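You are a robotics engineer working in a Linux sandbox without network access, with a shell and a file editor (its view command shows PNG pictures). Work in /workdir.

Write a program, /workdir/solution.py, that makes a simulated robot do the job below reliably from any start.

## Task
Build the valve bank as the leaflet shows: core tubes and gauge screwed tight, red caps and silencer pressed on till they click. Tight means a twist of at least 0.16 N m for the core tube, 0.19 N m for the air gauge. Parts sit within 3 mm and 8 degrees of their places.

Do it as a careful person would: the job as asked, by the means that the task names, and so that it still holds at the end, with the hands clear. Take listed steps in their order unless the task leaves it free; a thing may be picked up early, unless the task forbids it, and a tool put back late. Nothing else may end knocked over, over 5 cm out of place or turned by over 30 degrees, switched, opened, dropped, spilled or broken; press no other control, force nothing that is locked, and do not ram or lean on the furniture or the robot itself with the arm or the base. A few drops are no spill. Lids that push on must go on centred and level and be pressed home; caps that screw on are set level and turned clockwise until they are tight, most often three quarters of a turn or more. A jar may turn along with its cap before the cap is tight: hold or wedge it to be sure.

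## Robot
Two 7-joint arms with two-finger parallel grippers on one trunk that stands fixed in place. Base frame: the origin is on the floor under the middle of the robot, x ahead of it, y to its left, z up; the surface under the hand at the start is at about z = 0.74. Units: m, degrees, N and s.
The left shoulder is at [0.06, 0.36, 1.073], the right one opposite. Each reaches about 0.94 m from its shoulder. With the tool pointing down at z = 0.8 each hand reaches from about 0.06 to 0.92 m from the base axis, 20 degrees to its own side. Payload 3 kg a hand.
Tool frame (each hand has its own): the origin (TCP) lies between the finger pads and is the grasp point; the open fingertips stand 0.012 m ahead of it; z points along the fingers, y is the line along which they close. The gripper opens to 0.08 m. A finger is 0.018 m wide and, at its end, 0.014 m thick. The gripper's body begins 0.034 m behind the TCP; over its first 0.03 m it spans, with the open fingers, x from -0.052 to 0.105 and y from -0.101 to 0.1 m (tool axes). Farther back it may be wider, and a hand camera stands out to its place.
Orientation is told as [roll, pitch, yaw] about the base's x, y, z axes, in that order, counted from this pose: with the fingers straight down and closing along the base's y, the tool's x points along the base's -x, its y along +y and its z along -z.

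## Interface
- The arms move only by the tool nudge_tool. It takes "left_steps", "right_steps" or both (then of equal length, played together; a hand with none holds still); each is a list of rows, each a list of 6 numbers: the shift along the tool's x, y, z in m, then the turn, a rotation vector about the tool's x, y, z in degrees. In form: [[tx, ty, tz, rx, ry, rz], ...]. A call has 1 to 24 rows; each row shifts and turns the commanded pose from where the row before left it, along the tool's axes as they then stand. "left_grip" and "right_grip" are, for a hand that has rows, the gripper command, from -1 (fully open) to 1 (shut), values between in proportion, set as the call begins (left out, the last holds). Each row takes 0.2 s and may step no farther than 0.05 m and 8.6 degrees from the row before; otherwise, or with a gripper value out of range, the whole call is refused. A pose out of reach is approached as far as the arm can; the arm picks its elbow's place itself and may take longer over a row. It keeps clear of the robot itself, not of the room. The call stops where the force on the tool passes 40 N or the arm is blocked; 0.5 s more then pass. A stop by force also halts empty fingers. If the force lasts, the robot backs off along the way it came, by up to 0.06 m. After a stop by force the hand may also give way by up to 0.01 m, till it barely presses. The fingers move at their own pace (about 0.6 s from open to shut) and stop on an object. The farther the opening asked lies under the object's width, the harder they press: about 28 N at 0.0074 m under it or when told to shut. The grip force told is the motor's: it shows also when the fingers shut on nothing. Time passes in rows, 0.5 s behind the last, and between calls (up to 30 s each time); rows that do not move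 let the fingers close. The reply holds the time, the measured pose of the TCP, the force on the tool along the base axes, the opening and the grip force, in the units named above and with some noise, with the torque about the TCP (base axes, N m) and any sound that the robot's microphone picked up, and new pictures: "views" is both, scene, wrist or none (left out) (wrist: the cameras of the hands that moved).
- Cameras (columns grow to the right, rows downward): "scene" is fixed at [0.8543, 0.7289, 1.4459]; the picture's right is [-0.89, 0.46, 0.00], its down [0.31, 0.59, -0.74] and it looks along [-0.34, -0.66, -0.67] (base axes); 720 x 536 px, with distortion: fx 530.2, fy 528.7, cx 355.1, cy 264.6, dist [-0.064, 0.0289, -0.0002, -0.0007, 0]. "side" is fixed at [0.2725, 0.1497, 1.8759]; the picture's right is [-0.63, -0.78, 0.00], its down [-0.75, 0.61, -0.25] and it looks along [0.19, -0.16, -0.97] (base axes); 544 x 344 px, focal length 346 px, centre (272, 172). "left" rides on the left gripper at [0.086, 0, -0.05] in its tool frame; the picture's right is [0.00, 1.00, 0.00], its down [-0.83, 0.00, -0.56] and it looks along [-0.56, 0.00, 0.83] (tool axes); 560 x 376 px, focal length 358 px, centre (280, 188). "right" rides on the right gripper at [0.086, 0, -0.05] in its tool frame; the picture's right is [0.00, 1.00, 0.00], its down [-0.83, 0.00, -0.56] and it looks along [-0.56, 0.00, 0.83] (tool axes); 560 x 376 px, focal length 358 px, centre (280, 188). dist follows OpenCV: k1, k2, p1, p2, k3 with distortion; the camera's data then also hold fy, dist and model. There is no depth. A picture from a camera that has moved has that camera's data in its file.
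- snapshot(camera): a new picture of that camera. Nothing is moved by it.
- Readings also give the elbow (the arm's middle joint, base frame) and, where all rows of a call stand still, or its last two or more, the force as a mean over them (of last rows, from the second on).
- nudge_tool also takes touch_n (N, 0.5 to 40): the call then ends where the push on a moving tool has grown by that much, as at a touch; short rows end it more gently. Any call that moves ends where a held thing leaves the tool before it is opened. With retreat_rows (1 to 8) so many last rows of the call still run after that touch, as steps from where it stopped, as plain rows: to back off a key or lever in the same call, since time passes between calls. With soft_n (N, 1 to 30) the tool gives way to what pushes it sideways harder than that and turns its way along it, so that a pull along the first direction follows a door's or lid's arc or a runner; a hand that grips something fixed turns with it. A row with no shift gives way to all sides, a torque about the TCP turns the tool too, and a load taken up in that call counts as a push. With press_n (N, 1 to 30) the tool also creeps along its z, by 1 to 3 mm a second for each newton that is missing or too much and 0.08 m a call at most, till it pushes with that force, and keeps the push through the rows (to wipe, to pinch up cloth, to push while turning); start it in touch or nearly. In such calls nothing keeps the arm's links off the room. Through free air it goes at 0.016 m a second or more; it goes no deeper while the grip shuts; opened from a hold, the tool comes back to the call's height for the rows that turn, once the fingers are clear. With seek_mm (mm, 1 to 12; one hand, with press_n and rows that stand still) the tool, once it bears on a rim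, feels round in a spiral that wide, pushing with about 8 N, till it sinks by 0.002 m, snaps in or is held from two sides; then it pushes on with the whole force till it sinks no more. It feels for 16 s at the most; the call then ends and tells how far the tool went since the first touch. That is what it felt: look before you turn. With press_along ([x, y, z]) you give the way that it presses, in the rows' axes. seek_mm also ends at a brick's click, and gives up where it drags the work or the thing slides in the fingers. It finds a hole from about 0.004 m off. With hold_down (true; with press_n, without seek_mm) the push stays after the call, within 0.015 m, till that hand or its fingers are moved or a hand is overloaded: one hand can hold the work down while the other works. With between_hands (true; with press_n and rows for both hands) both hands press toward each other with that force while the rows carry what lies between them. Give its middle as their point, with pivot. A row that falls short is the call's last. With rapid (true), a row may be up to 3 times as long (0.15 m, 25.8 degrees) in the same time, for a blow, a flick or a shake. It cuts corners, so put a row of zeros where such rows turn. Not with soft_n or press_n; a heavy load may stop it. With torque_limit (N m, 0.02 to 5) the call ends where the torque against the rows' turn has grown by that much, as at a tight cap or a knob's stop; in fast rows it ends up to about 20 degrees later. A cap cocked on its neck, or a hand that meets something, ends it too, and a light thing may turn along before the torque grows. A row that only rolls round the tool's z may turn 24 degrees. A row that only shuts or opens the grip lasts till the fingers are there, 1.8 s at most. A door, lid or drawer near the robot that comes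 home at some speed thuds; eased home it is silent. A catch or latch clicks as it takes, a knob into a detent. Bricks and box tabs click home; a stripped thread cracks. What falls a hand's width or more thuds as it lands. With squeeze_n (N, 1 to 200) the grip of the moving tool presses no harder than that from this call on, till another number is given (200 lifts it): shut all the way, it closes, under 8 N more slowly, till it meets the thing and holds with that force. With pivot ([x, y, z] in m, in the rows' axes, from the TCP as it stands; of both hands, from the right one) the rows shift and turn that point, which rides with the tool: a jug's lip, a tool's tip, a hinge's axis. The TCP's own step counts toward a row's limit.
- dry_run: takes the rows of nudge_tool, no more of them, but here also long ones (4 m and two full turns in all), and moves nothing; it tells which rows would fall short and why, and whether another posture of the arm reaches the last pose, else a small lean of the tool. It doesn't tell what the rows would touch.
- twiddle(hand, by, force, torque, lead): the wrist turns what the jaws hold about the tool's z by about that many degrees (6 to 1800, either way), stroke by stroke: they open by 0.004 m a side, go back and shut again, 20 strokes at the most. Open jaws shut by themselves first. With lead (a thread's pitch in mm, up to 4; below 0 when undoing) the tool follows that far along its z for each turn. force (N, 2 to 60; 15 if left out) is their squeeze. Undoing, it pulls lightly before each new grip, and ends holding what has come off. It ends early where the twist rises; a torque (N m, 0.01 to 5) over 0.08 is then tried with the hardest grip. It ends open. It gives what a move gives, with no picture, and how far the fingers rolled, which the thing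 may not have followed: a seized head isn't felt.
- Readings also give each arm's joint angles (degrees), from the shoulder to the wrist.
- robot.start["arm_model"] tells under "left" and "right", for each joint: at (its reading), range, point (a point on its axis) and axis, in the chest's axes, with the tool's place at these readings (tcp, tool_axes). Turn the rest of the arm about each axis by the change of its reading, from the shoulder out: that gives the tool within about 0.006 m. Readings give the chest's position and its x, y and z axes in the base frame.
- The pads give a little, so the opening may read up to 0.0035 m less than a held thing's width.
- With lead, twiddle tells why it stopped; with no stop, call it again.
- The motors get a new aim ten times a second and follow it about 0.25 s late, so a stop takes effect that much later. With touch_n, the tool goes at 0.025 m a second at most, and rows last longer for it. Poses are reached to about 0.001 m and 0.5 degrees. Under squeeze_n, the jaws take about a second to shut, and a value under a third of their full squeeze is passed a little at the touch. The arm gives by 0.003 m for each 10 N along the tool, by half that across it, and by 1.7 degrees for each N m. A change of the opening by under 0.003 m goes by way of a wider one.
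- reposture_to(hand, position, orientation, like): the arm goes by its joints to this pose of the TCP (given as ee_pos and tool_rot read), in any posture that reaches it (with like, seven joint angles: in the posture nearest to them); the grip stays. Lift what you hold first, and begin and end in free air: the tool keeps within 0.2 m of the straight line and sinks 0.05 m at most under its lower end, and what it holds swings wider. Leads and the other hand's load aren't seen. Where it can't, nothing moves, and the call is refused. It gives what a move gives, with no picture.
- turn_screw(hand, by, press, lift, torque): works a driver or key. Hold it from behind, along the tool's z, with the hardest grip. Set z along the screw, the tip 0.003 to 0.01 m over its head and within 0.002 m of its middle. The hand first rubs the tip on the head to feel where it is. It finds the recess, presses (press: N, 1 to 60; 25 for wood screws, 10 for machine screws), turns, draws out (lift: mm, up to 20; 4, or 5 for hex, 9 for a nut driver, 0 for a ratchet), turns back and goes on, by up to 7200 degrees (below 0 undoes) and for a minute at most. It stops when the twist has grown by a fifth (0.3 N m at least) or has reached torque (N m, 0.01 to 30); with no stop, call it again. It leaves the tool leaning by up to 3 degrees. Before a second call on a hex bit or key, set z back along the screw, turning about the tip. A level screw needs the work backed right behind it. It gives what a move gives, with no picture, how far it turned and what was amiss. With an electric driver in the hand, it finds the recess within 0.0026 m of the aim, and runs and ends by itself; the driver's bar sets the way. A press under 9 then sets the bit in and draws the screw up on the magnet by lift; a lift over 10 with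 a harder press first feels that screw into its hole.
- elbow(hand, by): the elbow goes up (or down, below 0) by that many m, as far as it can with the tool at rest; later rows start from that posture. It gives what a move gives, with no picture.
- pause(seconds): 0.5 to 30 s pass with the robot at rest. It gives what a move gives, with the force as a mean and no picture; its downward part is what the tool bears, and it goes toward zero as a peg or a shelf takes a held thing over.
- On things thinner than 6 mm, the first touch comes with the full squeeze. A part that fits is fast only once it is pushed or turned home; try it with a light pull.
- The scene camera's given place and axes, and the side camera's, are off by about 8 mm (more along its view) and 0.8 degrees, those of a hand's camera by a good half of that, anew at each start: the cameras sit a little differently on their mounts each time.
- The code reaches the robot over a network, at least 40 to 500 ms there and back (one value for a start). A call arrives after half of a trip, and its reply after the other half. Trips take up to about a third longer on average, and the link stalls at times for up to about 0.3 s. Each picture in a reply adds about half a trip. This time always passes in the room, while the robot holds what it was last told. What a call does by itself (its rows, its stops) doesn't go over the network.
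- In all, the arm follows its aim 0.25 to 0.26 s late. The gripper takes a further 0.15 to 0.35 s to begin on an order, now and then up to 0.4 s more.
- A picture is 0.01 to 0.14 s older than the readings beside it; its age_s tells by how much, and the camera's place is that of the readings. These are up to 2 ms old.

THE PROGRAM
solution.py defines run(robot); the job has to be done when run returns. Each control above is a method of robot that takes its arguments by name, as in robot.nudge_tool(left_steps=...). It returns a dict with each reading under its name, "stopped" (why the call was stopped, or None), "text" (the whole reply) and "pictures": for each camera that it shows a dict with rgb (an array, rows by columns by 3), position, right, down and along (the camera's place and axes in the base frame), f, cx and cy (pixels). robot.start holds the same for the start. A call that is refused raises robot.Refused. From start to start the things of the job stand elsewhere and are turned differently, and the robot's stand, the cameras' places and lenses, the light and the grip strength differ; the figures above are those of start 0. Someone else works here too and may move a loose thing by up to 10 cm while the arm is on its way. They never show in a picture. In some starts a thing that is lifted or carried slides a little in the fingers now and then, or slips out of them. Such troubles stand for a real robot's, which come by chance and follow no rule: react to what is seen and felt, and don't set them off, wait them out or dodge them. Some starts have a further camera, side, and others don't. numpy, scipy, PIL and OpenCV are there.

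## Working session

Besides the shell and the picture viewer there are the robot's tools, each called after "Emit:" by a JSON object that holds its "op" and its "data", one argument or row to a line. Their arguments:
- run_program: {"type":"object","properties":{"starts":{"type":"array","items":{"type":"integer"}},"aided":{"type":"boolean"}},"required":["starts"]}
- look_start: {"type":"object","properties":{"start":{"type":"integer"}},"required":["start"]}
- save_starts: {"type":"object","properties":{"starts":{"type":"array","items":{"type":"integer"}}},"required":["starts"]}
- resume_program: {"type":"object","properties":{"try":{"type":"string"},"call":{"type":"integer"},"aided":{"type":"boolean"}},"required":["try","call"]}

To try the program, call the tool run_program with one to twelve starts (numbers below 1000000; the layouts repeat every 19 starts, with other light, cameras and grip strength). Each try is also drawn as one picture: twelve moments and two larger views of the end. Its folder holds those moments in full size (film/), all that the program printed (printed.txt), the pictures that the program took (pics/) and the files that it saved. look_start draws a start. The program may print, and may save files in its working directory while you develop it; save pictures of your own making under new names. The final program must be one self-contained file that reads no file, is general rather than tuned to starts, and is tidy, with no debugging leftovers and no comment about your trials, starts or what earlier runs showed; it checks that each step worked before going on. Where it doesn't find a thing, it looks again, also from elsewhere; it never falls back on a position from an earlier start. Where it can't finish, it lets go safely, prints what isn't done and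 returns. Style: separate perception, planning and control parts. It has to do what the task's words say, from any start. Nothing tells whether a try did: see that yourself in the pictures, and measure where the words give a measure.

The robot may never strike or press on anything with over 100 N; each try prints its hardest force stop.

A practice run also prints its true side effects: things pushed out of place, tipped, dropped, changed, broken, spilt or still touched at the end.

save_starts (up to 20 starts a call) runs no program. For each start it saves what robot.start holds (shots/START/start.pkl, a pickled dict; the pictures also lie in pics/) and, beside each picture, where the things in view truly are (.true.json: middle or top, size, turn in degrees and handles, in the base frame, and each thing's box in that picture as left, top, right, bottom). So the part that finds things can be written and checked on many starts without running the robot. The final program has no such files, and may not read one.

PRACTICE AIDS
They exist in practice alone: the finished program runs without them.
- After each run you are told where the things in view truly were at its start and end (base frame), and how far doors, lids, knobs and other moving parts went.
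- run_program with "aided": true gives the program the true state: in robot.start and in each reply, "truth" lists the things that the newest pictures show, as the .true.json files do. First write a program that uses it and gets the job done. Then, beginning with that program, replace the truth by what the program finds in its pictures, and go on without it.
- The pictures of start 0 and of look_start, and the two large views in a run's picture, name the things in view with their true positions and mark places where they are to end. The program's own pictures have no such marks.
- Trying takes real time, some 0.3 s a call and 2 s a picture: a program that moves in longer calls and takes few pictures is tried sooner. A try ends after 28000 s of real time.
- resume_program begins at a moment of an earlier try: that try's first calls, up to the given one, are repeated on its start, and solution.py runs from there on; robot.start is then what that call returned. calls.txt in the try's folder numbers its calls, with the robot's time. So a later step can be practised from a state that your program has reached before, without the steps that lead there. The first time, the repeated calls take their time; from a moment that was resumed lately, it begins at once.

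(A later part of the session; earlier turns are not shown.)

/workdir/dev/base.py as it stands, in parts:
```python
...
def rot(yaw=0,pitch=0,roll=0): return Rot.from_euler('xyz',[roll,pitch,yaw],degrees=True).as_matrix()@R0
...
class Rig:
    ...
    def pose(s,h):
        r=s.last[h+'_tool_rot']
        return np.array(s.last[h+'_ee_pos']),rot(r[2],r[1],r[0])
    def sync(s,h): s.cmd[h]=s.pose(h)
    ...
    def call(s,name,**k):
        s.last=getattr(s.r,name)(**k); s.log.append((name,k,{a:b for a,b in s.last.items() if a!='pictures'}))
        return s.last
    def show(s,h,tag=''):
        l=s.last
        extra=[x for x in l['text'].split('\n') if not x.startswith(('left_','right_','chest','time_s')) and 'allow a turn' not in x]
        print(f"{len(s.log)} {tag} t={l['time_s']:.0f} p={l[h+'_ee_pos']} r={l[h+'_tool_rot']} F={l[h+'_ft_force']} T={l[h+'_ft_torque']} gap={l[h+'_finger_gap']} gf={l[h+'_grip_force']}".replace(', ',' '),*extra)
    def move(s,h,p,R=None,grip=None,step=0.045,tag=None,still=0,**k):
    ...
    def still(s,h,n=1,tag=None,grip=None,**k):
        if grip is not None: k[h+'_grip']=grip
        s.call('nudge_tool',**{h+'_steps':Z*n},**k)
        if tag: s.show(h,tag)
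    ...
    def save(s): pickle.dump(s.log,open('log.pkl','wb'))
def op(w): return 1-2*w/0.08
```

View /workdir/view/m1.png

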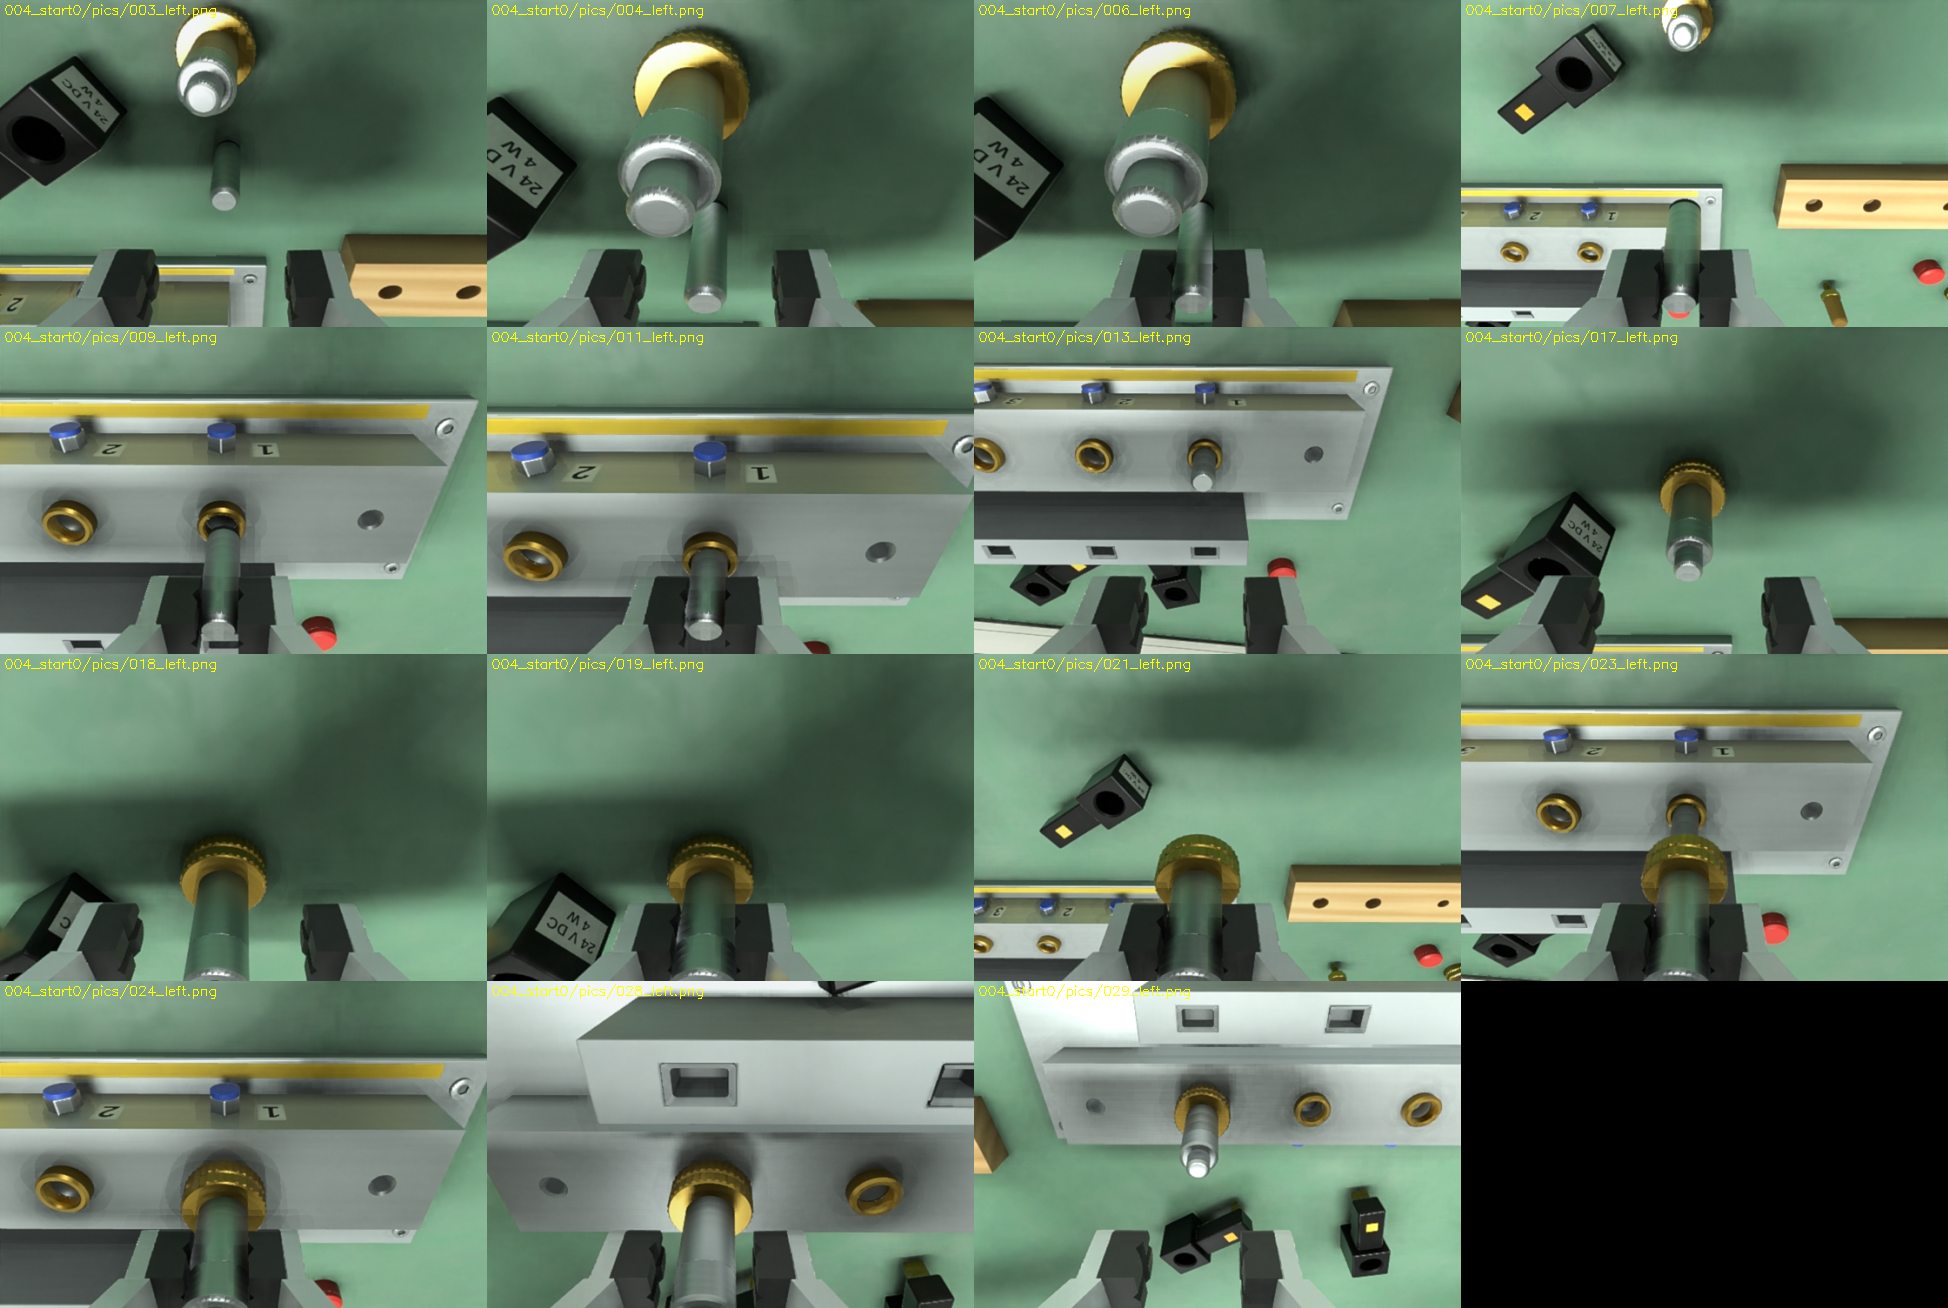

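Emit:
{"op": "resume_program", "data": {
  "try": "004_start0",
  "call": 21,
  "aided": true
}}

```text
start 0: the program ran to its end; ended at 162 s after 7 calls; force stops 0; side effects: none; picture: runs/005_start0/film.png
truly, at the start (base frame, m): valve plunger middle [0.451, 0.153, 0.759], turned -157.0 degrees; valve coil middle [0.439, 0.07, 0.757], turned -146.0 degrees; valve plunger middle [0.545, 0.445, 0.759], turned 30.0 degrees; valve coil middle [0.672, 0.038, 0.757], turned 108.0 degrees; valve plunger middle [0.477, -0.382, 0.759], turned -116.0 degrees; valve coil middle [0.676, -0.043, 0.757], turned 34.0 degrees; valve plunger middle [0.457, -0.181, 0.759], turned -121.0 degrees; valve coil middle [0.442, -0.061, 0.757], turned -77.0 degrees; core tube middle [0.403, 0.15, 0.767], turned -141.0 degrees; coil cap middle [0.697, 0.133, 0.747], turned -126.0 degrees; core tube middle [0.672, 0.436, 0.767], turned -53.0 degrees; coil cap middle [0.634, 0.385, 0.747], turned 8.0 degrees; core tube middle [0.711, -0.169, 0.767], turned 17.0 degrees; coil cap middle [0.387, -0.351, 0.747], turned 133.0 degrees; core tube middle [0.801, -0.415, 0.767], turned -140.0 degrees; coil cap middle [0.577, -0.496, 0.747], turned 113.0 degrees
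truly, at the end (base frame, m): valve coil middle [0.439, 0.07, 0.757], turned -146.0 degrees; valve plunger middle [0.545, 0.445, 0.759], turned 30.0 degrees; valve coil middle [0.672, 0.038, 0.757], turned 108.0 degrees; valve plunger middle [0.477, -0.382, 0.759], turned -116.0 degrees; valve coil middle [0.676, -0.043, 0.757], turned 34.0 degrees; valve plunger middle [0.457, -0.181, 0.759], turned -121.0 degrees; valve coil middle [0.442, -0.061, 0.757], turned -77.0 degrees; core tube middle [0.568, 0.07, 0.803], turned -127.0 degrees; coil cap middle [0.697, 0.133, 0.747], turned -126.0 degrees; core tube middle [0.672, 0.436, 0.767], turned -53.0 degrees; coil cap middle [0.634, 0.385, 0.747], turned 8.0 degrees; core tube middle [0.711, -0.169, 0.767], turned 17.0 degrees; coil cap middle [0.387, -0.351, 0.747], turned 133.0 degrees; core tube middle [0.801, -0.415, 0.767], turned -140.0 degrees; coil cap middle [0.577, -0.496, 0.747], turned 113.0 degrees; air gauge middle [0.625, -0.168, 0.767], turned -34.0 degrees
1 twiddle t=98 p=[0.5676 0.0701 0.8259] r=[0.0 -0.2 179.5] F=[-0.3 -0.5 0.3] T=[0.0 0.04 0.04] gap=0.0266 gf=0.0 fingers rolled: 360.0 strokes: 3
   truth core tube [0.568, 0.07, 0.803] [0.03, 0.03, 0.054] -122.0 0 [0.776, 0.831]
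   truth core tube [0.672, 0.436, 0.767] [0.03, 0.03, 0.054] -53.0 0 [0.74, 0.794]
   truth core tube [0.711, -0.169, 0.767] [0.03, 0.03, 0.054] 17.0 0 [0.74, 0.794]
   truth core tube [0.801, -0.415, 0.767] [0.03, 0.03, 0.054] -140.0 0 [0.74, 0.794]
3 twiddle t=130 p=[0.5686 0.0701 0.8275] r=[-0.4 0.0 179.2] F=[0.5 0.1 0.2] T=[0.0 0.04 -0.01] gap=0.0266 gf=0.0 fingers rolled: 360.0 strokes: 3
   truth core tube [0.568, 0.07, 0.803] [0.03, 0.03, 0.054] -125.0 0 [0.776, 0.831]
   truth core tube [0.672, 0.436, 0.767] [0.03, 0.03, 0.054] -53.0 0 [0.74, 0.794]
   truth core tube [0.711, -0.169, 0.767] [0.03, 0.03, 0.054] 17.0 0 [0.74, 0.794]
   truth core tube [0.801, -0.415, 0.767] [0.03, 0.03, 0.054] -140.0 0 [0.74, 0.794]
5 twiddle t=160 p=[0.5682 0.0701 0.8286] r=[-0.4 0.3 179.3] F=[-0.6 -0.4 -0.9] T=[0.01 -0.03 -0.02] gap=0.027 gf=0.0 fingers rolled: 360.0 strokes: 3
   truth core tube [0.568, 0.07, 0.803] [0.03, 0.03, 0.054] -127.0 0 [0.776, 0.831]
   truth core tube [0.672, 0.436, 0.767] [0.03, 0.03, 0.054] -53.0 0 [0.74, 0.794]
   truth core tube [0.711, -0.169, 0.767] [0.03, 0.03, 0.054] 17.0 0 [0.74, 0.794]
   truth core tube [0.801, -0.415, 0.767] [0.03, 0.03, 0.054] -140.0 0 [0.74, 0.794]
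```

```bash
cd /workdir; cat >> dev/base.py <<'E'
def roll(deg,per=20,lead=0.0):
    n=int(np.ceil(abs(deg)/per)); return [[0,0,lead*deg/n/360,0,0,deg/n]]*n
def tr(g,c,name,near):
    r=g.r.snapshot(camera=c); g.log.append(('snapshot',c,r.get('truth')))
    for t in r.get('truth',[]):
        if t['name']==name and np.hypot(t['centre'][0]-near[0],t['centre'][1]-near[1])<0.045: print('   truth',t['name'],t['centre'],t['size'],t['yaw'],t['tilt'],t['foot_top_z'])
E
cat > dev/e4.py <<'E'
def run(robot):
    g=Rig(robot); h='left'
    S=[0.5683,0.0711]
    for i in range(5):
        g.call('nudge_tool',left_steps=roll(260,20,0.001)+Z*3,torque_limit=0.2,left_grip=1); g.show(h,'turn')
        stop=g.last['stopped']
        g.still(h,4,'hold')
        tr(g,'left','core tube',S)
        if stop:
            for k in range(8):
                g.call('nudge_tool',left_steps=roll(2,2)+Z*4); g.show(h,'more')
            tr(g,'left','core tube',S)
            break
        g.still(h,grip=op(0.028))
        g.call('nudge_tool',left_steps=roll(-260,24)); g.show(h,'back')
        g.still(h,grip=1,tag='shut')
    g.save()
E
cat dev/base.py dev/e4.py > solution.py
```

```text
(no output)
```

Emit:
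{"op": "resume_program", "data": {
  "try": "004_start0",
  "call": 20,
  "aided": true
}}

```text
start 0: the program ran to its end; ended at 95 s after 36 calls; force stops 0; side effects: bank tube0 is still touched; picture: runs/006_start0/film.png
truly, at the start (base frame, m): valve plunger middle [0.451, 0.153, 0.759], turned -157.0 degrees; valve coil middle [0.439, 0.07, 0.757], turned -146.0 degrees; valve plunger middle [0.545, 0.445, 0.759], turned 30.0 degrees; valve coil middle [0.672, 0.038, 0.757], turned 108.0 degrees; valve plunger middle [0.477, -0.382, 0.759], turned -116.0 degrees; valve coil middle [0.676, -0.043, 0.757], turned 34.0 degrees; valve plunger middle [0.457, -0.181, 0.759], turned -121.0 degrees; valve coil middle [0.442, -0.061, 0.757], turned -77.0 degrees; core tube middle [0.403, 0.15, 0.767], turned -141.0 degrees; coil cap middle [0.697, 0.133, 0.747], turned -126.0 degrees; core tube middle [0.672, 0.436, 0.767], turned -53.0 degrees; coil cap middle [0.634, 0.385, 0.747], turned 8.0 degrees; core tube middle [0.711, -0.169, 0.767], turned 17.0 degrees; coil cap middle [0.387, -0.351, 0.747], turned 133.0 degrees; core tube middle [0.801, -0.415, 0.767], turned -140.0 degrees; coil cap middle [0.577, -0.496, 0.747], turned 113.0 degrees
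truly, at the end (base frame, m): valve coil middle [0.439, 0.07, 0.757], turned -146.0 degrees; valve plunger middle [0.545, 0.445, 0.759], turned 30.0 degrees; valve coil middle [0.672, 0.038, 0.757], turned 108.0 degrees; valve plunger middle [0.477, -0.382, 0.759], turned -116.0 degrees; valve coil middle [0.676, -0.043, 0.757], turned 34.0 degrees; valve plunger middle [0.457, -0.181, 0.759], turned -121.0 degrees; valve coil middle [0.442, -0.061, 0.757], turned -77.0 degrees; core tube middle [0.568, 0.07, 0.803], turned -132.0 degrees; coil cap middle [0.697, 0.133, 0.747], turned -126.0 degrees; core tube middle [0.672, 0.436, 0.767], turned -53.0 degrees; coil cap middle [0.634, 0.385, 0.747], turned 8.0 degrees; core tube middle [0.711, -0.169, 0.767], turned 17.0 degrees; coil cap middle [0.387, -0.351, 0.747], turned 133.0 degrees; core tube middle [0.801, -0.415, 0.767], turned -140.0 degrees; coil cap middle [0.577, -0.496, 0.747], turned 113.0 degrees; air gauge middle [0.625, -0.168, 0.767], turned -34.0 degrees
06 0.02 -0.02] gap=0.0164 gf=27.9
13 turn t=57 p=[0.5679 0.0699 0.8253] r=[-0.2 0.2 100.0] F=[-1.8 -2.4 2.8] T=[-0.04 0.08 -0.07] gap=0.0164 gf=28.0
14 hold t=59 p=[0.5679 0.0699 0.8253] r=[-0.2 0.2 100.0] F=[-1.8 -3.2 1.9] T=[-0.02 0.04 -0.02] gap=0.0164 gf=27.6
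   truth core tube [0.568, 0.07, 0.804] [0.03, 0.03, 0.054] 159.0 0 [0.777, 0.831]
17 back t=63 p=[0.5683 0.0705 0.8248] r=[0.0 -0.3 0.8] F=[0.8 0.3 1.7] T=[0.01 -0.01 0.06] gap=0.0283 gf=0.0
18 shut t=65 p=[0.5682 0.0704 0.8245] r=[0.0 -0.3 0.3] F=[-0.1 -0.3 0.2] T=[0.0 -0.01 0.05] gap=0.0164 gf=28.2
19 turn t=69 p=[0.5681 0.0705 0.8238] r=[0.1 0.1 99.9] F=[-0.3 -0.5 3.2] T=[0.02 -0.01 -0.06] gap=0.0163 gf=27.6
20 hold t=70 p=[0.5681 0.0705 0.8238] r=[0.1 0.1 99.9] F=[-1.5 0.5 1.9] T=[0.02 -0.02 -0.01] gap=0.0163 gf=27.6
   truth core tube [0.568, 0.07, 0.803] [0.03, 0.03, 0.054] -101.0 0 [0.776, 0.831]
23 back t=75 p=[0.5685 0.0701 0.8236] r=[-0.1 0.0 0.8] F=[0.4 0.2 0.6] T=[0.04 0.01 -0.01] gap=0.0284 gf=0.1
24 shut t=76 p=[0.5683 0.0701 0.8234] r=[0.0 0.0 0.2] F=[-1.1 0.0 -0.1] T=[0.03 0.04 0.0] gap=0.0161 gf=27.7
25 turn t=79 p=[0.5691 0.0716 0.8225] r=[0.1 0.3 -124.4] F=[1.4 -0.6 1.1] T=[-0.06 0.02 0.11] gap=0.0162 gf=28.3 stopped in row 8 (left hand): the torque grew by the amount asked; the commanded pose is now the measured one
26 hold t=81 p=[0.5691 0.0716 0.8225] r=[0.1 0.4 -124.4] F=[-0.3 1.2 -0.2] T=[0.0 0.0 0.09] gap=0.0161 gf=28.0
   truth core tube [0.568, 0.07, 0.803] [0.03, 0.03, 0.054] -132.0 0 [0.776, 0.831]
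28 more t=83 p=[0.5691 0.0715 0.8225] r=[0.1 0.4 -126.2] F=[-0.6 -0.1 0.1] T=[0.0 -0.01 0.16] gap=0.0161 gf=27.8
29 more t=85 p=[0.5693 0.0716 0.8225] r=[0.1 0.4 -128.2] F=[-0.4 0.4 -0.8] T=[0.02 -0.03 0.11] gap=0.0162 gf=27.8
30 more t=86 p=[0.5693 0.0715 0.8225] r=[0.1 0.4 -130.3] F=[-0.6 -1.1 -0.1] T=[0.0 0.02 0.1] gap=0.0162 gf=28.1
31 more t=88 p=[0.5692 0.0713 0.8225] r=[0.1 0.4 -132.3] F=[-0.4 -0.3 0.1] T=[0.01 -0.01 0.13] gap=0.0162 gf=28.1
32 more t=90 p=[0.5694 0.0715 0.8225] r=[0.2 0.4 -134.4] F=[-1.1 -2.5 0.5] T=[-0.01 0.01 0.08] gap=0.0162 gf=28.1
33 more t=91 p=[0.5696 0.0717 0.8225] r=[0.3 0.4 -136.4] F=[1.5 -3.1 0.6] T=[0.0 0.01 0.1] gap=0.0162 gf=28.1
34 more t=93 p=[0.5696 0.0719 0.8224] r=[0.1 0.3 -138.4] F=[2.9 -1.3 -0.3] T=[-0.01 -0.03 0.05] gap=0.0161 gf=28.3
35 more t=95 p=[0.5696 0.0718 0.8225] r=[0.2 0.4 -140.5] F=[3.0 -2.7 0.6] T=[0.0 -0.03 0.07] gap=0.0161 gf=28.2
   truth core tube [0.568, 0.07, 0.803] [0.03, 0.03, 0.054] -132.0 0 [0.776, 0.831]
```

```bash
cd /workdir; head -22 runs/006*/printed.txt | cut -c1-260
```

```text
1 turn t=34 p=[0.5679 0.0703 0.8271] r=[-0.2 0.0 99.6] F=[-1.3 -3.7 -1.2] T=[-0.02 0.0 -0.01] gap=0.0164 gf=28.0
2 hold t=36 p=[0.5679 0.0703 0.8271] r=[-0.2 0.0 99.6] F=[-2.1 -2.7 -1.1] T=[-0.05 0.0 -0.02] gap=0.0164 gf=27.9
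   truth core tube [0.568, 0.07, 0.806] [0.03, 0.03, 0.054] -42.0 0 [0.778, 0.833]
5 back t=41 p=[0.568 0.0716 0.8273] r=[0.0 0.2 0.4] F=[-0.4 0.3 0.2] T=[0.03 0.04 0.0] gap=0.0281 gf=0.1
6 shut t=42 p=[0.5682 0.0703 0.8276] r=[-0.1 0.1 0.0] F=[1.3 -1.5 0.4] T=[-0.04 -0.02 -0.04] gap=0.0161 gf=28.7
7 turn t=46 p=[0.5677 0.0706 0.8269] r=[-0.1 0.1 100.1] F=[-0.6 -0.7 2.9] T=[0.03 0.0 0.0] gap=0.0161 gf=27.7
8 hold t=47 p=[0.5677 0.0706 0.8269] r=[-0.1 0.1 100.1] F=[-1.1 -0.7 2.2] T=[-0.02 -0.02 0.0] gap=0.0161 gf=27.9
   truth core tube [0.568, 0.07, 0.805] [0.03, 0.03, 0.054] 59.0 0 [0.778, 0.832]
11 back t=52 p=[0.5674 0.0705 0.826] r=[0.0 -0.3 0.7] F=[-0.7 -0.7 0.7] T=[-0.01 -0.03 -0.02] gap=0.0283 gf=0.1
12 shut t=53 p=[0.5676 0.0701 0.8259] r=[0.0 -0.3 0.1] F=[0.3 -1.2 0.2] T=[-0.06 0.02 -0.02] gap=0.0164 gf=27.9
13 turn t=57 p=[0.5679 0.0699 0.8253] r=[-0.2 0.2 100.0] F=[-1.8 -2.4 2.8] T=[-0.04 0.08 -0.07] gap=0.0164 gf=28.0
14 hold t=59 p=[0.5679 0.0699 0.8253] r=[-0.2 0.2 100.0] F=[-1.8 -3.2 1.9] T=[-0.02 0.04 -0.02] gap=0.0164 gf=27.6
   truth core tube [0.568, 0.07, 0.804] [0.03, 0.03, 0.054] 159.0 0 [0.777, 0.831]
17 back t=63 p=[0.5683 0.0705 0.8248] r=[0.0 -0.3 0.8] F=[0.8 0.3 1.7] T=[0.01 -0.01 0.06] gap=0.0283 gf=0.0
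18 shut t=65 p=[0.5682 0.0704 0.8245] r=[0.0 -0.3 0.3] F=[-0.1 -0.3 0.2] T=[0.0 -0.01 0.05] gap=0.0164 gf=28.2
19 turn t=69 p=[0.5681 0.0705 0.8238] r=[0.1 0.1 99.9] F=[-0.3 -0.5 3.2] T=[0.02 -0.01 -0.06] gap=0.0163 gf=27.6
20 hold t=70 p=[0.5681 0.0705 0.8238] r=[0.1 0.1 99.9] F=[-1.5 0.5 1.9] T=[0.02 -0.02 -0.01] gap=0.0163 gf=27.6
   truth core tube [0.568, 0.07, 0.803] [0.03, 0.03, 0.054] -101.0 0 [0.776, 0.831]
23 back t=75 p=[0.5685 0.0701 0.8236] r=[-0.1 0.0 0.8] F=[0.4 0.2 0.6] T=[0.04 0.01 -0.01] gap=0.0284 gf=0.1
24 shut t=76 p=[0.5683 0.0701 0.8234] r=[0.0 0.0 0.2] F=[-1.1 0.0 -0.1] T=[0.03 0.04 0.0] gap=0.0161 gf=27.7
25 turn t=79 p=[0.5691 0.0716 0.8225] r=[0.1 0.3 -124.4] F=[1.4 -0.6 1.1] T=[-0.06 0.02 0.11] gap=0.0162 gf=28.3 stopped in row 8 (left hand): the torque grew by the amount asked; the commanded pose is now the measured one
26 hold t=81 p=[0.5691 0.0716 0.8225] r=[0.1 0.4 -124.4] F=[-0.3 1.2 -0.2] T=[0.0 0.0 0.09] gap=0.0161 gf=28.0
```

```bash
cd /workdir; ls runs/006_start0/pics runs/006_start0; for r in 005 006; do cat runs/${r}_start0/pics/$(ls runs/${r}_start0/pics | grep left.json | head -1); echo; done; cat runs/006_start0/calls.txt | head -24 | tr '\n' ';'; cat runs/004_start0/calls.txt | tr '\n' ';'
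```

```text
runs/006_start0:
calls.txt
film
film.png
log.pkl
pics
printed.txt
solution.py

runs/006_start0/pics:
025_left.json
025_left.png
030_left.json
030_left.png
038_left.json
038_left.png
046_left.json
046_left.png
054_left.json
054_left.png
061_left.json
061_left.png
073_left.json
073_left.png
{"position": [0.655, 0.07, 0.8762], "right": [-0.0083, -1.0, 0.0003], "down": [-0.8249, 0.007, 0.5653], "along": [-0.5653, 0.0044, -0.8249], "f": 358.1, "cx": 280.0, "cy": 188.0, "age_s": 0.052}
{"position": [0.4818, 0.071, 0.8784], "right": [-0.0017, 1.0, -0.0004], "down": [0.8266, 0.0016, 0.5628], "along": [0.5628, 0.0006, -0.8266], "f": 358.1, "cx": 280.0, "cy": 188.0, "age_s": 0.053}
1 1.3 s nudge_tool;2 2.4 s nudge_tool;3 3.7 s nudge_tool;4 5.3 s nudge_tool;5 6.5 s nudge_tool;6 8.3 s nudge_tool;7 9.9 s nudge_tool;8 11.2 s nudge_tool;9 12.6 s nudge_tool;10 14.1 s nudge_tool;11 15.3 s nudge_tool;12 16.3 s nudge_tool;13 17.9 s nudge_tool;14 19.2 s nudge_tool;15 20.8 s nudge_tool;16 22.2 s nudge_tool;17 23.9 s nudge_tool;18 25.6 s nudge_tool;19 26.8 s nudge_tool;20 30.3 s nudge_tool;21 34.4 s nudge_tool;22 35.9 s nudge_tool;23 36.1 s snapshot;24 37.5 s nudge_tool;1 1.3 s nudge_tool;2 2.4 s nudge_tool;3 3.7 s nudge_tool;4 5.3 s nudge_tool;5 6.7 s nudge_tool;6 8.5 s nudge_tool;7 10.1 s nudge_tool;8 11.4 s nudge_tool;9 13.8 s nudge_tool;10 15.2 s nudge_tool;11 16.4 s nudge_tool;12 17.4 s nudge_tool;13 19.0 s nudge_tool;14 20.4 s nudge_tool;15 21.9 s nudge_tool;16 23.9 s nudge_tool;17 25.7 s nudge_tool;18 27.5 s nudge_tool;19 28.6 s nudge_tool;20 32.2 s nudge_tool;21 73.7 s twiddle;22 73.9 s snapshot;23 75.2 s nudge_tool;
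```

View /workdir/runs/006_start0/film.png

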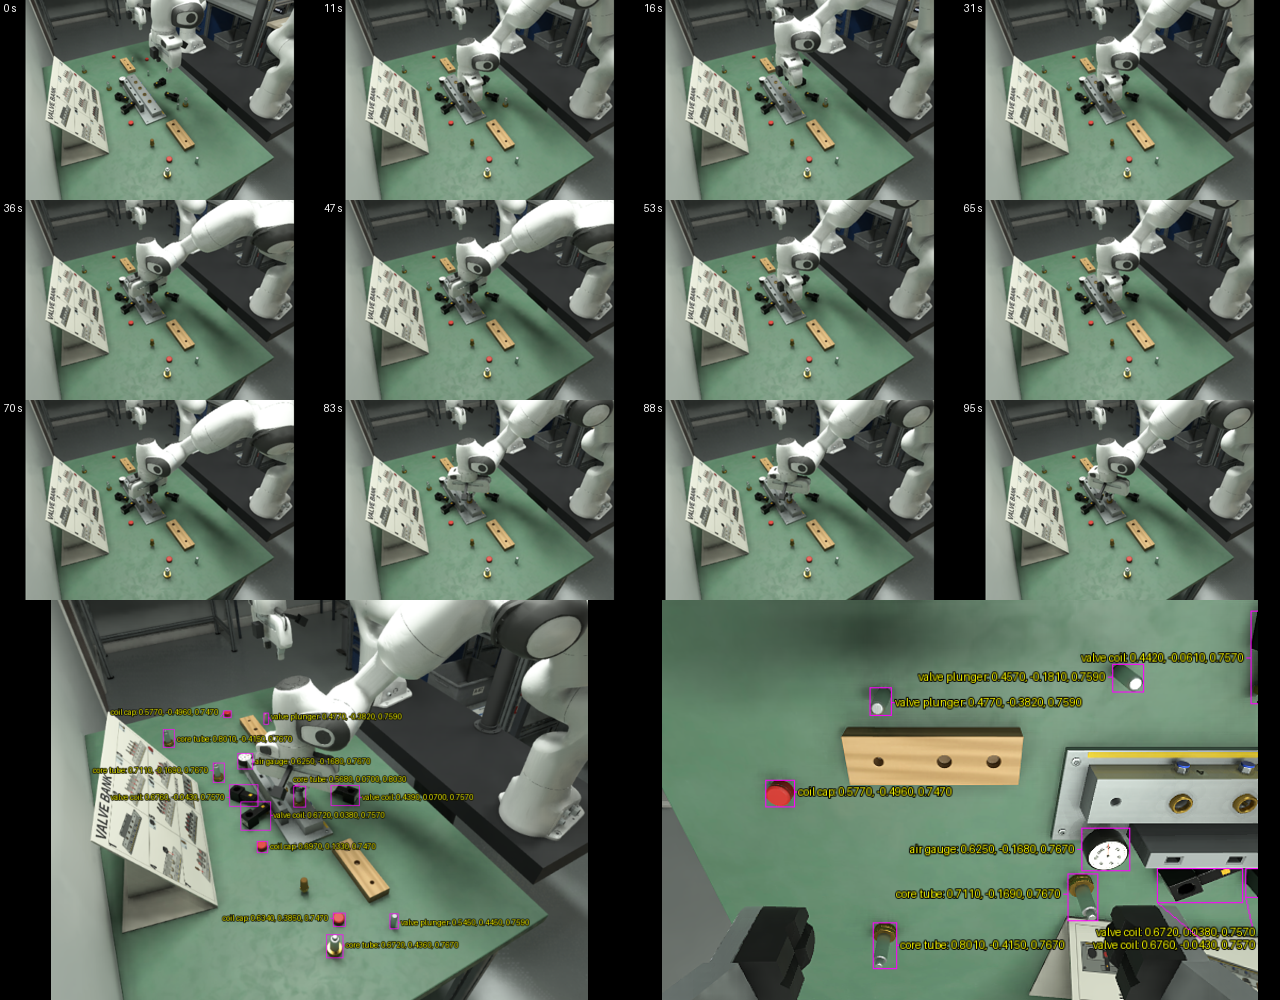

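```bash
cd /workdir; cat >> dev/base.py <<'E'
def align(g,h,p,R=None,n=3,tol=0.0005):
    p=np.array(p,float)
    g.move(h,p,R)
    for i in range(n):
        e=p-g.pose(h)[0]
        if np.hypot(e[0],e[1])<tol and abs(e[2])<0.001: break
        g.move(h,g.cmd[h][0]+e*0.7)
    g.show(h,'aligned%d'%i)
def pick(g,h,xy,z,yaw,w,sq=200):
    g.move(h,[*g.cmd[h][0][:2],0.90]); g.move(h,[*xy,0.90],rot(yaw),grip=op(w))
    g.move(h,[*xy,z+0.04],still=1,views='wrist')
    g.move(h,[*xy,z+0.003],step=0.015); align(g,h,[*xy,z])
    g.still(h,grip=1,tag='grip',squeeze_n=sq,views='wrist')
    g.move(h,[*xy,0.90],views='wrist',tag='up',still=2)
def insert(g,h,xy,z_over,z_end,yaw=0,f=6):
    g.move(h,[*xy,0.90],rot(yaw)); g.move(h,[*xy,z_over+0.005]); align(g,h,[*xy,z_over]); g.r.snapshot(camera=h)
    c=g.cmd[h][0]
    g.move(h,[c[0],c[1],z_end-0.006],step=0.003,touch_n=f,tag='ins',views='wrist')
    if g.pose(h)[0][2]>z_end+0.002:
        g.call('nudge_tool',**{h+'_steps':Z*4},press_n=8,seek_mm=3); g.show(h,'seek'); g.sync(h)
def screw(g,h,name,S,w,lim,lead=0.001):
    for i in range(7):
        g.call('nudge_tool',**{h+'_steps':roll(260,20,lead)},torque_limit=0.12); g.show(h,'turn')
        stop=g.last['stopped']
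        tr(g,h,name,S)
        if stop: break
        g.still(h,grip=op(w))
        g.call('nudge_tool',**{h+'_steps':roll(-260,24)})
        g.still(h,grip=1)
    for L in lim:
        g.still(h,grip=op(w)); g.sync(h); 
        y=g.last[h+'_tool_rot'][2]; y=y-360 if y>90 else y
        g.call('nudge_tool',**{h+'_steps':roll(y if abs(y)>1 else 1,24)}); g.still(h,grip=1)
        g.call('nudge_tool',**{h+'_steps':roll(48,2)},torque_limit=L); g.show(h,'lim%.2f'%L)
        tr(g,h,name,S)
    g.still(h,grip=op(w)); g.sync(h)
    g.move(h,[*S,0.90]);y=g.last[h+'_tool_rot'][2]; y=y-360 if y>90 else y
    g.call('nudge_tool',**{h+'_steps':roll(y,24)}); g.sync(h); g.move(h,[*S,0.90],rot(0))
E
cat > dev/e3.py <<'E'
def run(robot):
    g=Rig(robot); h='left'
    S=[0.5683,0.0711]
    pick(g,h,(0.451,0.153),0.776,0,0.04)
    insert(g,h,S,0.823,0.804)
    g.still(h,grip=op(0.03)); g.move(h,[*S,0.88])
    pick(g,h,(0.403,0.150),0.774,0,0.05)
    insert(g,h,S,0.846,0.8135)
    screw(g,h,'core tube',S,0.028,(0.12,0.16,0.2,0.24,0.28,0.32))
    a=np.radians(-56); c=np.array([0.439,0.07])-0.0225*np.array([np.cos(a),np.sin(a)])
    pick(g,h,c,0.764,-56,0.05)
    tr(g,h,'valve coil',c)
    insert(g,h,S,0.860,0.812)
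    tr(g,h,'valve coil',[0.59,0.071])
    g.still(h,grip=op(0.045)); g.move(h,[*S,0.90],views='wrist')
    tr(g,h,'valve coil',[0.59,0.071])
    pick(g,h,(0.634,0.385),0.755,0,0.05)
    insert(g,h,S,0.852,0.84)
    for f in (10,14,18,24):
        g.call('nudge_tool',left_steps=Z*6,press_n=f); g.show(h,'press%d'%f); g.sync(h)
        if 'click' in g.last['text']: break
    g.still(h,grip=op(0.045)); g.move(h,[*S,0.90],views='wrist')
    tr(g,h,'coil cap',S)
    P=[0.5683,0.1311]
    pick(g,h,(0.663,0.29),0.780,0,0.05)
    insert(g,h,P,0.822,0.812)
    for f in (10,14,18,24):
        g.call('nudge_tool',left_steps=Z*6,press_n=f); g.show(h,'press%d'%f); g.sync(h)
        if 'click' in g.last['text']: break
    g.still(h,grip=op(0.035)); g.move(h,[*P,0.90],views='wrist')
    tr(g,h,'exhaust silencer',P)
    g.move(h,[0.5,0.35,1.0])
    h='right'; P=[0.5686,-0.169]
    pick(g,h,(0.625,-0.168),0.786,60,0.06)
    insert(g,h,P,0.819,0.812)
    tr(g,h,'air gauge',P)
    screw(g,h,'air gauge',P,0.05,(0.12,0.16,0.2,0.24,0.28,0.32))
    g.r.snapshot(camera=h)
    g.save()
E
cat dev/base.py dev/e3.py > solution.py
```

```text
(no output)
```

Emit:
{"op": "run_program", "data": {
  "starts": [0],
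  "aided": true
}}

```text
start 0: the program ran to its end; ended at 412 s after 250 calls; force stops 0; side effects: none; picture: runs/007_start0/film.png
truly, at the start (base frame, m): valve plunger middle [0.451, 0.153, 0.759], turned -157.0 degrees; valve coil middle [0.439, 0.07, 0.757], turned -146.0 degrees; valve plunger middle [0.545, 0.445, 0.759], turned 30.0 degrees; valve coil middle [0.672, 0.038, 0.757], turned 108.0 degrees; valve plunger middle [0.477, -0.382, 0.759], turned -116.0 degrees; valve coil middle [0.676, -0.043, 0.757], turned 34.0 degrees; valve plunger middle [0.457, -0.181, 0.759], turned -121.0 degrees; valve coil middle [0.442, -0.061, 0.757], turned -77.0 degrees; core tube middle [0.403, 0.15, 0.767], turned -141.0 degrees; coil cap middle [0.697, 0.133, 0.747], turned -126.0 degrees; core tube middle [0.672, 0.436, 0.767], turned -53.0 degrees; coil cap middle [0.634, 0.385, 0.747], turned 8.0 degrees; core tube middle [0.711, -0.169, 0.767], turned 17.0 degrees; coil cap middle [0.387, -0.351, 0.747], turned 133.0 degrees; core tube middle [0.801, -0.415, 0.767], turned -140.0 degrees; coil cap middle [0.577, -0.496, 0.747], turned 113.0 degrees
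truly, at the end (base frame, m): valve plunger middle [0.568, 0.07, 0.787], turned -172.0 degrees; valve coil middle [0.589, 0.071, 0.801], turned -90.0 degrees; valve plunger middle [0.545, 0.445, 0.759], turned 30.0 degrees; valve coil middle [0.672, 0.038, 0.757], turned 108.0 degrees; valve coil middle [0.676, -0.043, 0.757], turned 34.0 degrees; valve plunger middle [0.457, -0.181, 0.759], turned -121.0 degrees; valve coil middle [0.442, -0.061, 0.757], turned -77.0 degrees; core tube middle [0.351, 0.13, 0.767], turned -143.0 degrees; coil cap middle [0.697, 0.133, 0.747], turned -126.0 degrees; core tube middle [0.672, 0.436, 0.767], turned -53.0 degrees; coil cap middle [0.568, 0.07, 0.83], turned 11.0 degrees; core tube middle [0.711, -0.169, 0.767], turned 17.0 degrees; coil cap middle [0.387, -0.351, 0.747], turned 133.0 degrees; core tube middle [0.801, -0.415, 0.767], turned -140.0 degrees; coil cap middle [0.577, -0.496, 0.747], turned 113.0 degrees; air gauge middle [0.568, -0.17, 0.788], turned -86.0 degrees
opped in row 4 (right hand): the force on the tool changed by as much as was asked; the commanded pose now lies on the row's line, as far along as the tool got
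183 turn t=321 p=[0.5671 -0.1704 0.8125] r=[-0.5 -0.1 -144.9] F=[-3.1 -5.5 2.6] T=[0.27 0.16 0.04] gap=0.0408 gf=26.8 right hand out of reach, approached as far as the arm can: row 8 (row 8: joint 7 at its end (1 is at the shoulder); short by 0.0 m and 15.0 degrees)
188 turn t=332 p=[0.5672 -0.1705 0.8113] r=[0.0 -0.3 -145.2] F=[-4.2 -4.6 -0.2] T=[-0.01 -0.01 -0.01] gap=0.0406 gf=28.2
193 turn t=342 p=[0.5676 -0.1701 0.81] r=[-0.1 -0.2 -145.4] F=[-2.8 -4.6 1.1] T=[0.05 -0.01 0.02] gap=0.0406 gf=27.8
198 turn t=352 p=[0.5674 -0.1701 0.8088] r=[0.0 -0.1 -144.9] F=[-2.3 -2.4 2.8] T=[0.01 -0.01 0.0] gap=0.0411 gf=28.2
203 turn t=362 p=[0.5673 -0.1704 0.8068] r=[0.1 -0.2 -145.0] F=[-3.2 -3.5 0.4] T=[-0.01 -0.01 -0.01] gap=0.0408 gf=28.0
208 turn t=372 p=[0.5685 -0.169 0.8068] r=[0.0 -0.1 -119.1] F=[0.4 0.5 -0.2] T=[0.02 0.02 0.03] gap=0.0411 gf=27.6 stopped in row 13 (right hand): the torque grew by the amount asked; the commanded pose is now the measured one
213 lim0.12 t=378 p=[0.5678 -0.1697 0.8068] r=[0.0 0.2 -0.6] F=[-0.1 -0.6 0.1] T=[0.02 -0.02 -0.13] gap=0.0407 gf=27.5 stopped in row 2 (right hand): the torque grew by the amount asked; the commanded pose is now the measured one
218 lim0.16 t=384 p=[0.5677 -0.1697 0.8068] r=[0.0 0.2 -2.8] F=[0.0 0.2 0.1] T=[-0.02 0.01 -0.15] gap=0.0405 gf=27.9 stopped in row 2 (right hand): the torque grew by the amount asked; the commanded pose is now the measured one
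223 lim0.20 t=389 p=[0.5677 -0.1697 0.8068] r=[0.0 0.2 -2.3] F=[-0.5 0.4 -0.3] T=[-0.01 0.0 -0.28] gap=0.0403 gf=28.1 stopped in row 3 (right hand): the torque grew by the amount asked; the commanded pose is now the measured one
228 lim0.24 t=395 p=[0.5678 -0.1697 0.8068] r=[0.0 0.2 -2.3] F=[-0.2 0.0 0.2] T=[-0.03 0.02 -0.21] gap=0.0408 gf=28.1 stopped in row 3 (right hand): the torque grew by the amount asked; the commanded pose is now the measured one
233 lim0.28 t=401 p=[0.5678 -0.1697 0.8068] r=[0.0 0.2 -3.4] F=[0.3 1.1 -0.8] T=[0.01 -0.03 -0.2] gap=0.0406 gf=28.1 stopped in row 3 (right hand): the torque grew by the amount asked; the commanded pose is now the measured one
238 lim0.32 t=407 p=[0.5679 -0.1697 0.8068] r=[0.0 0.2 -4.4] F=[-0.1 0.6 -0.1] T=[0.0 0.0 -0.04] gap=0.0406 gf=28.2 stopped in row 3 (right hand): the torque grew by the amount asked; the commanded pose is now the measured one
```

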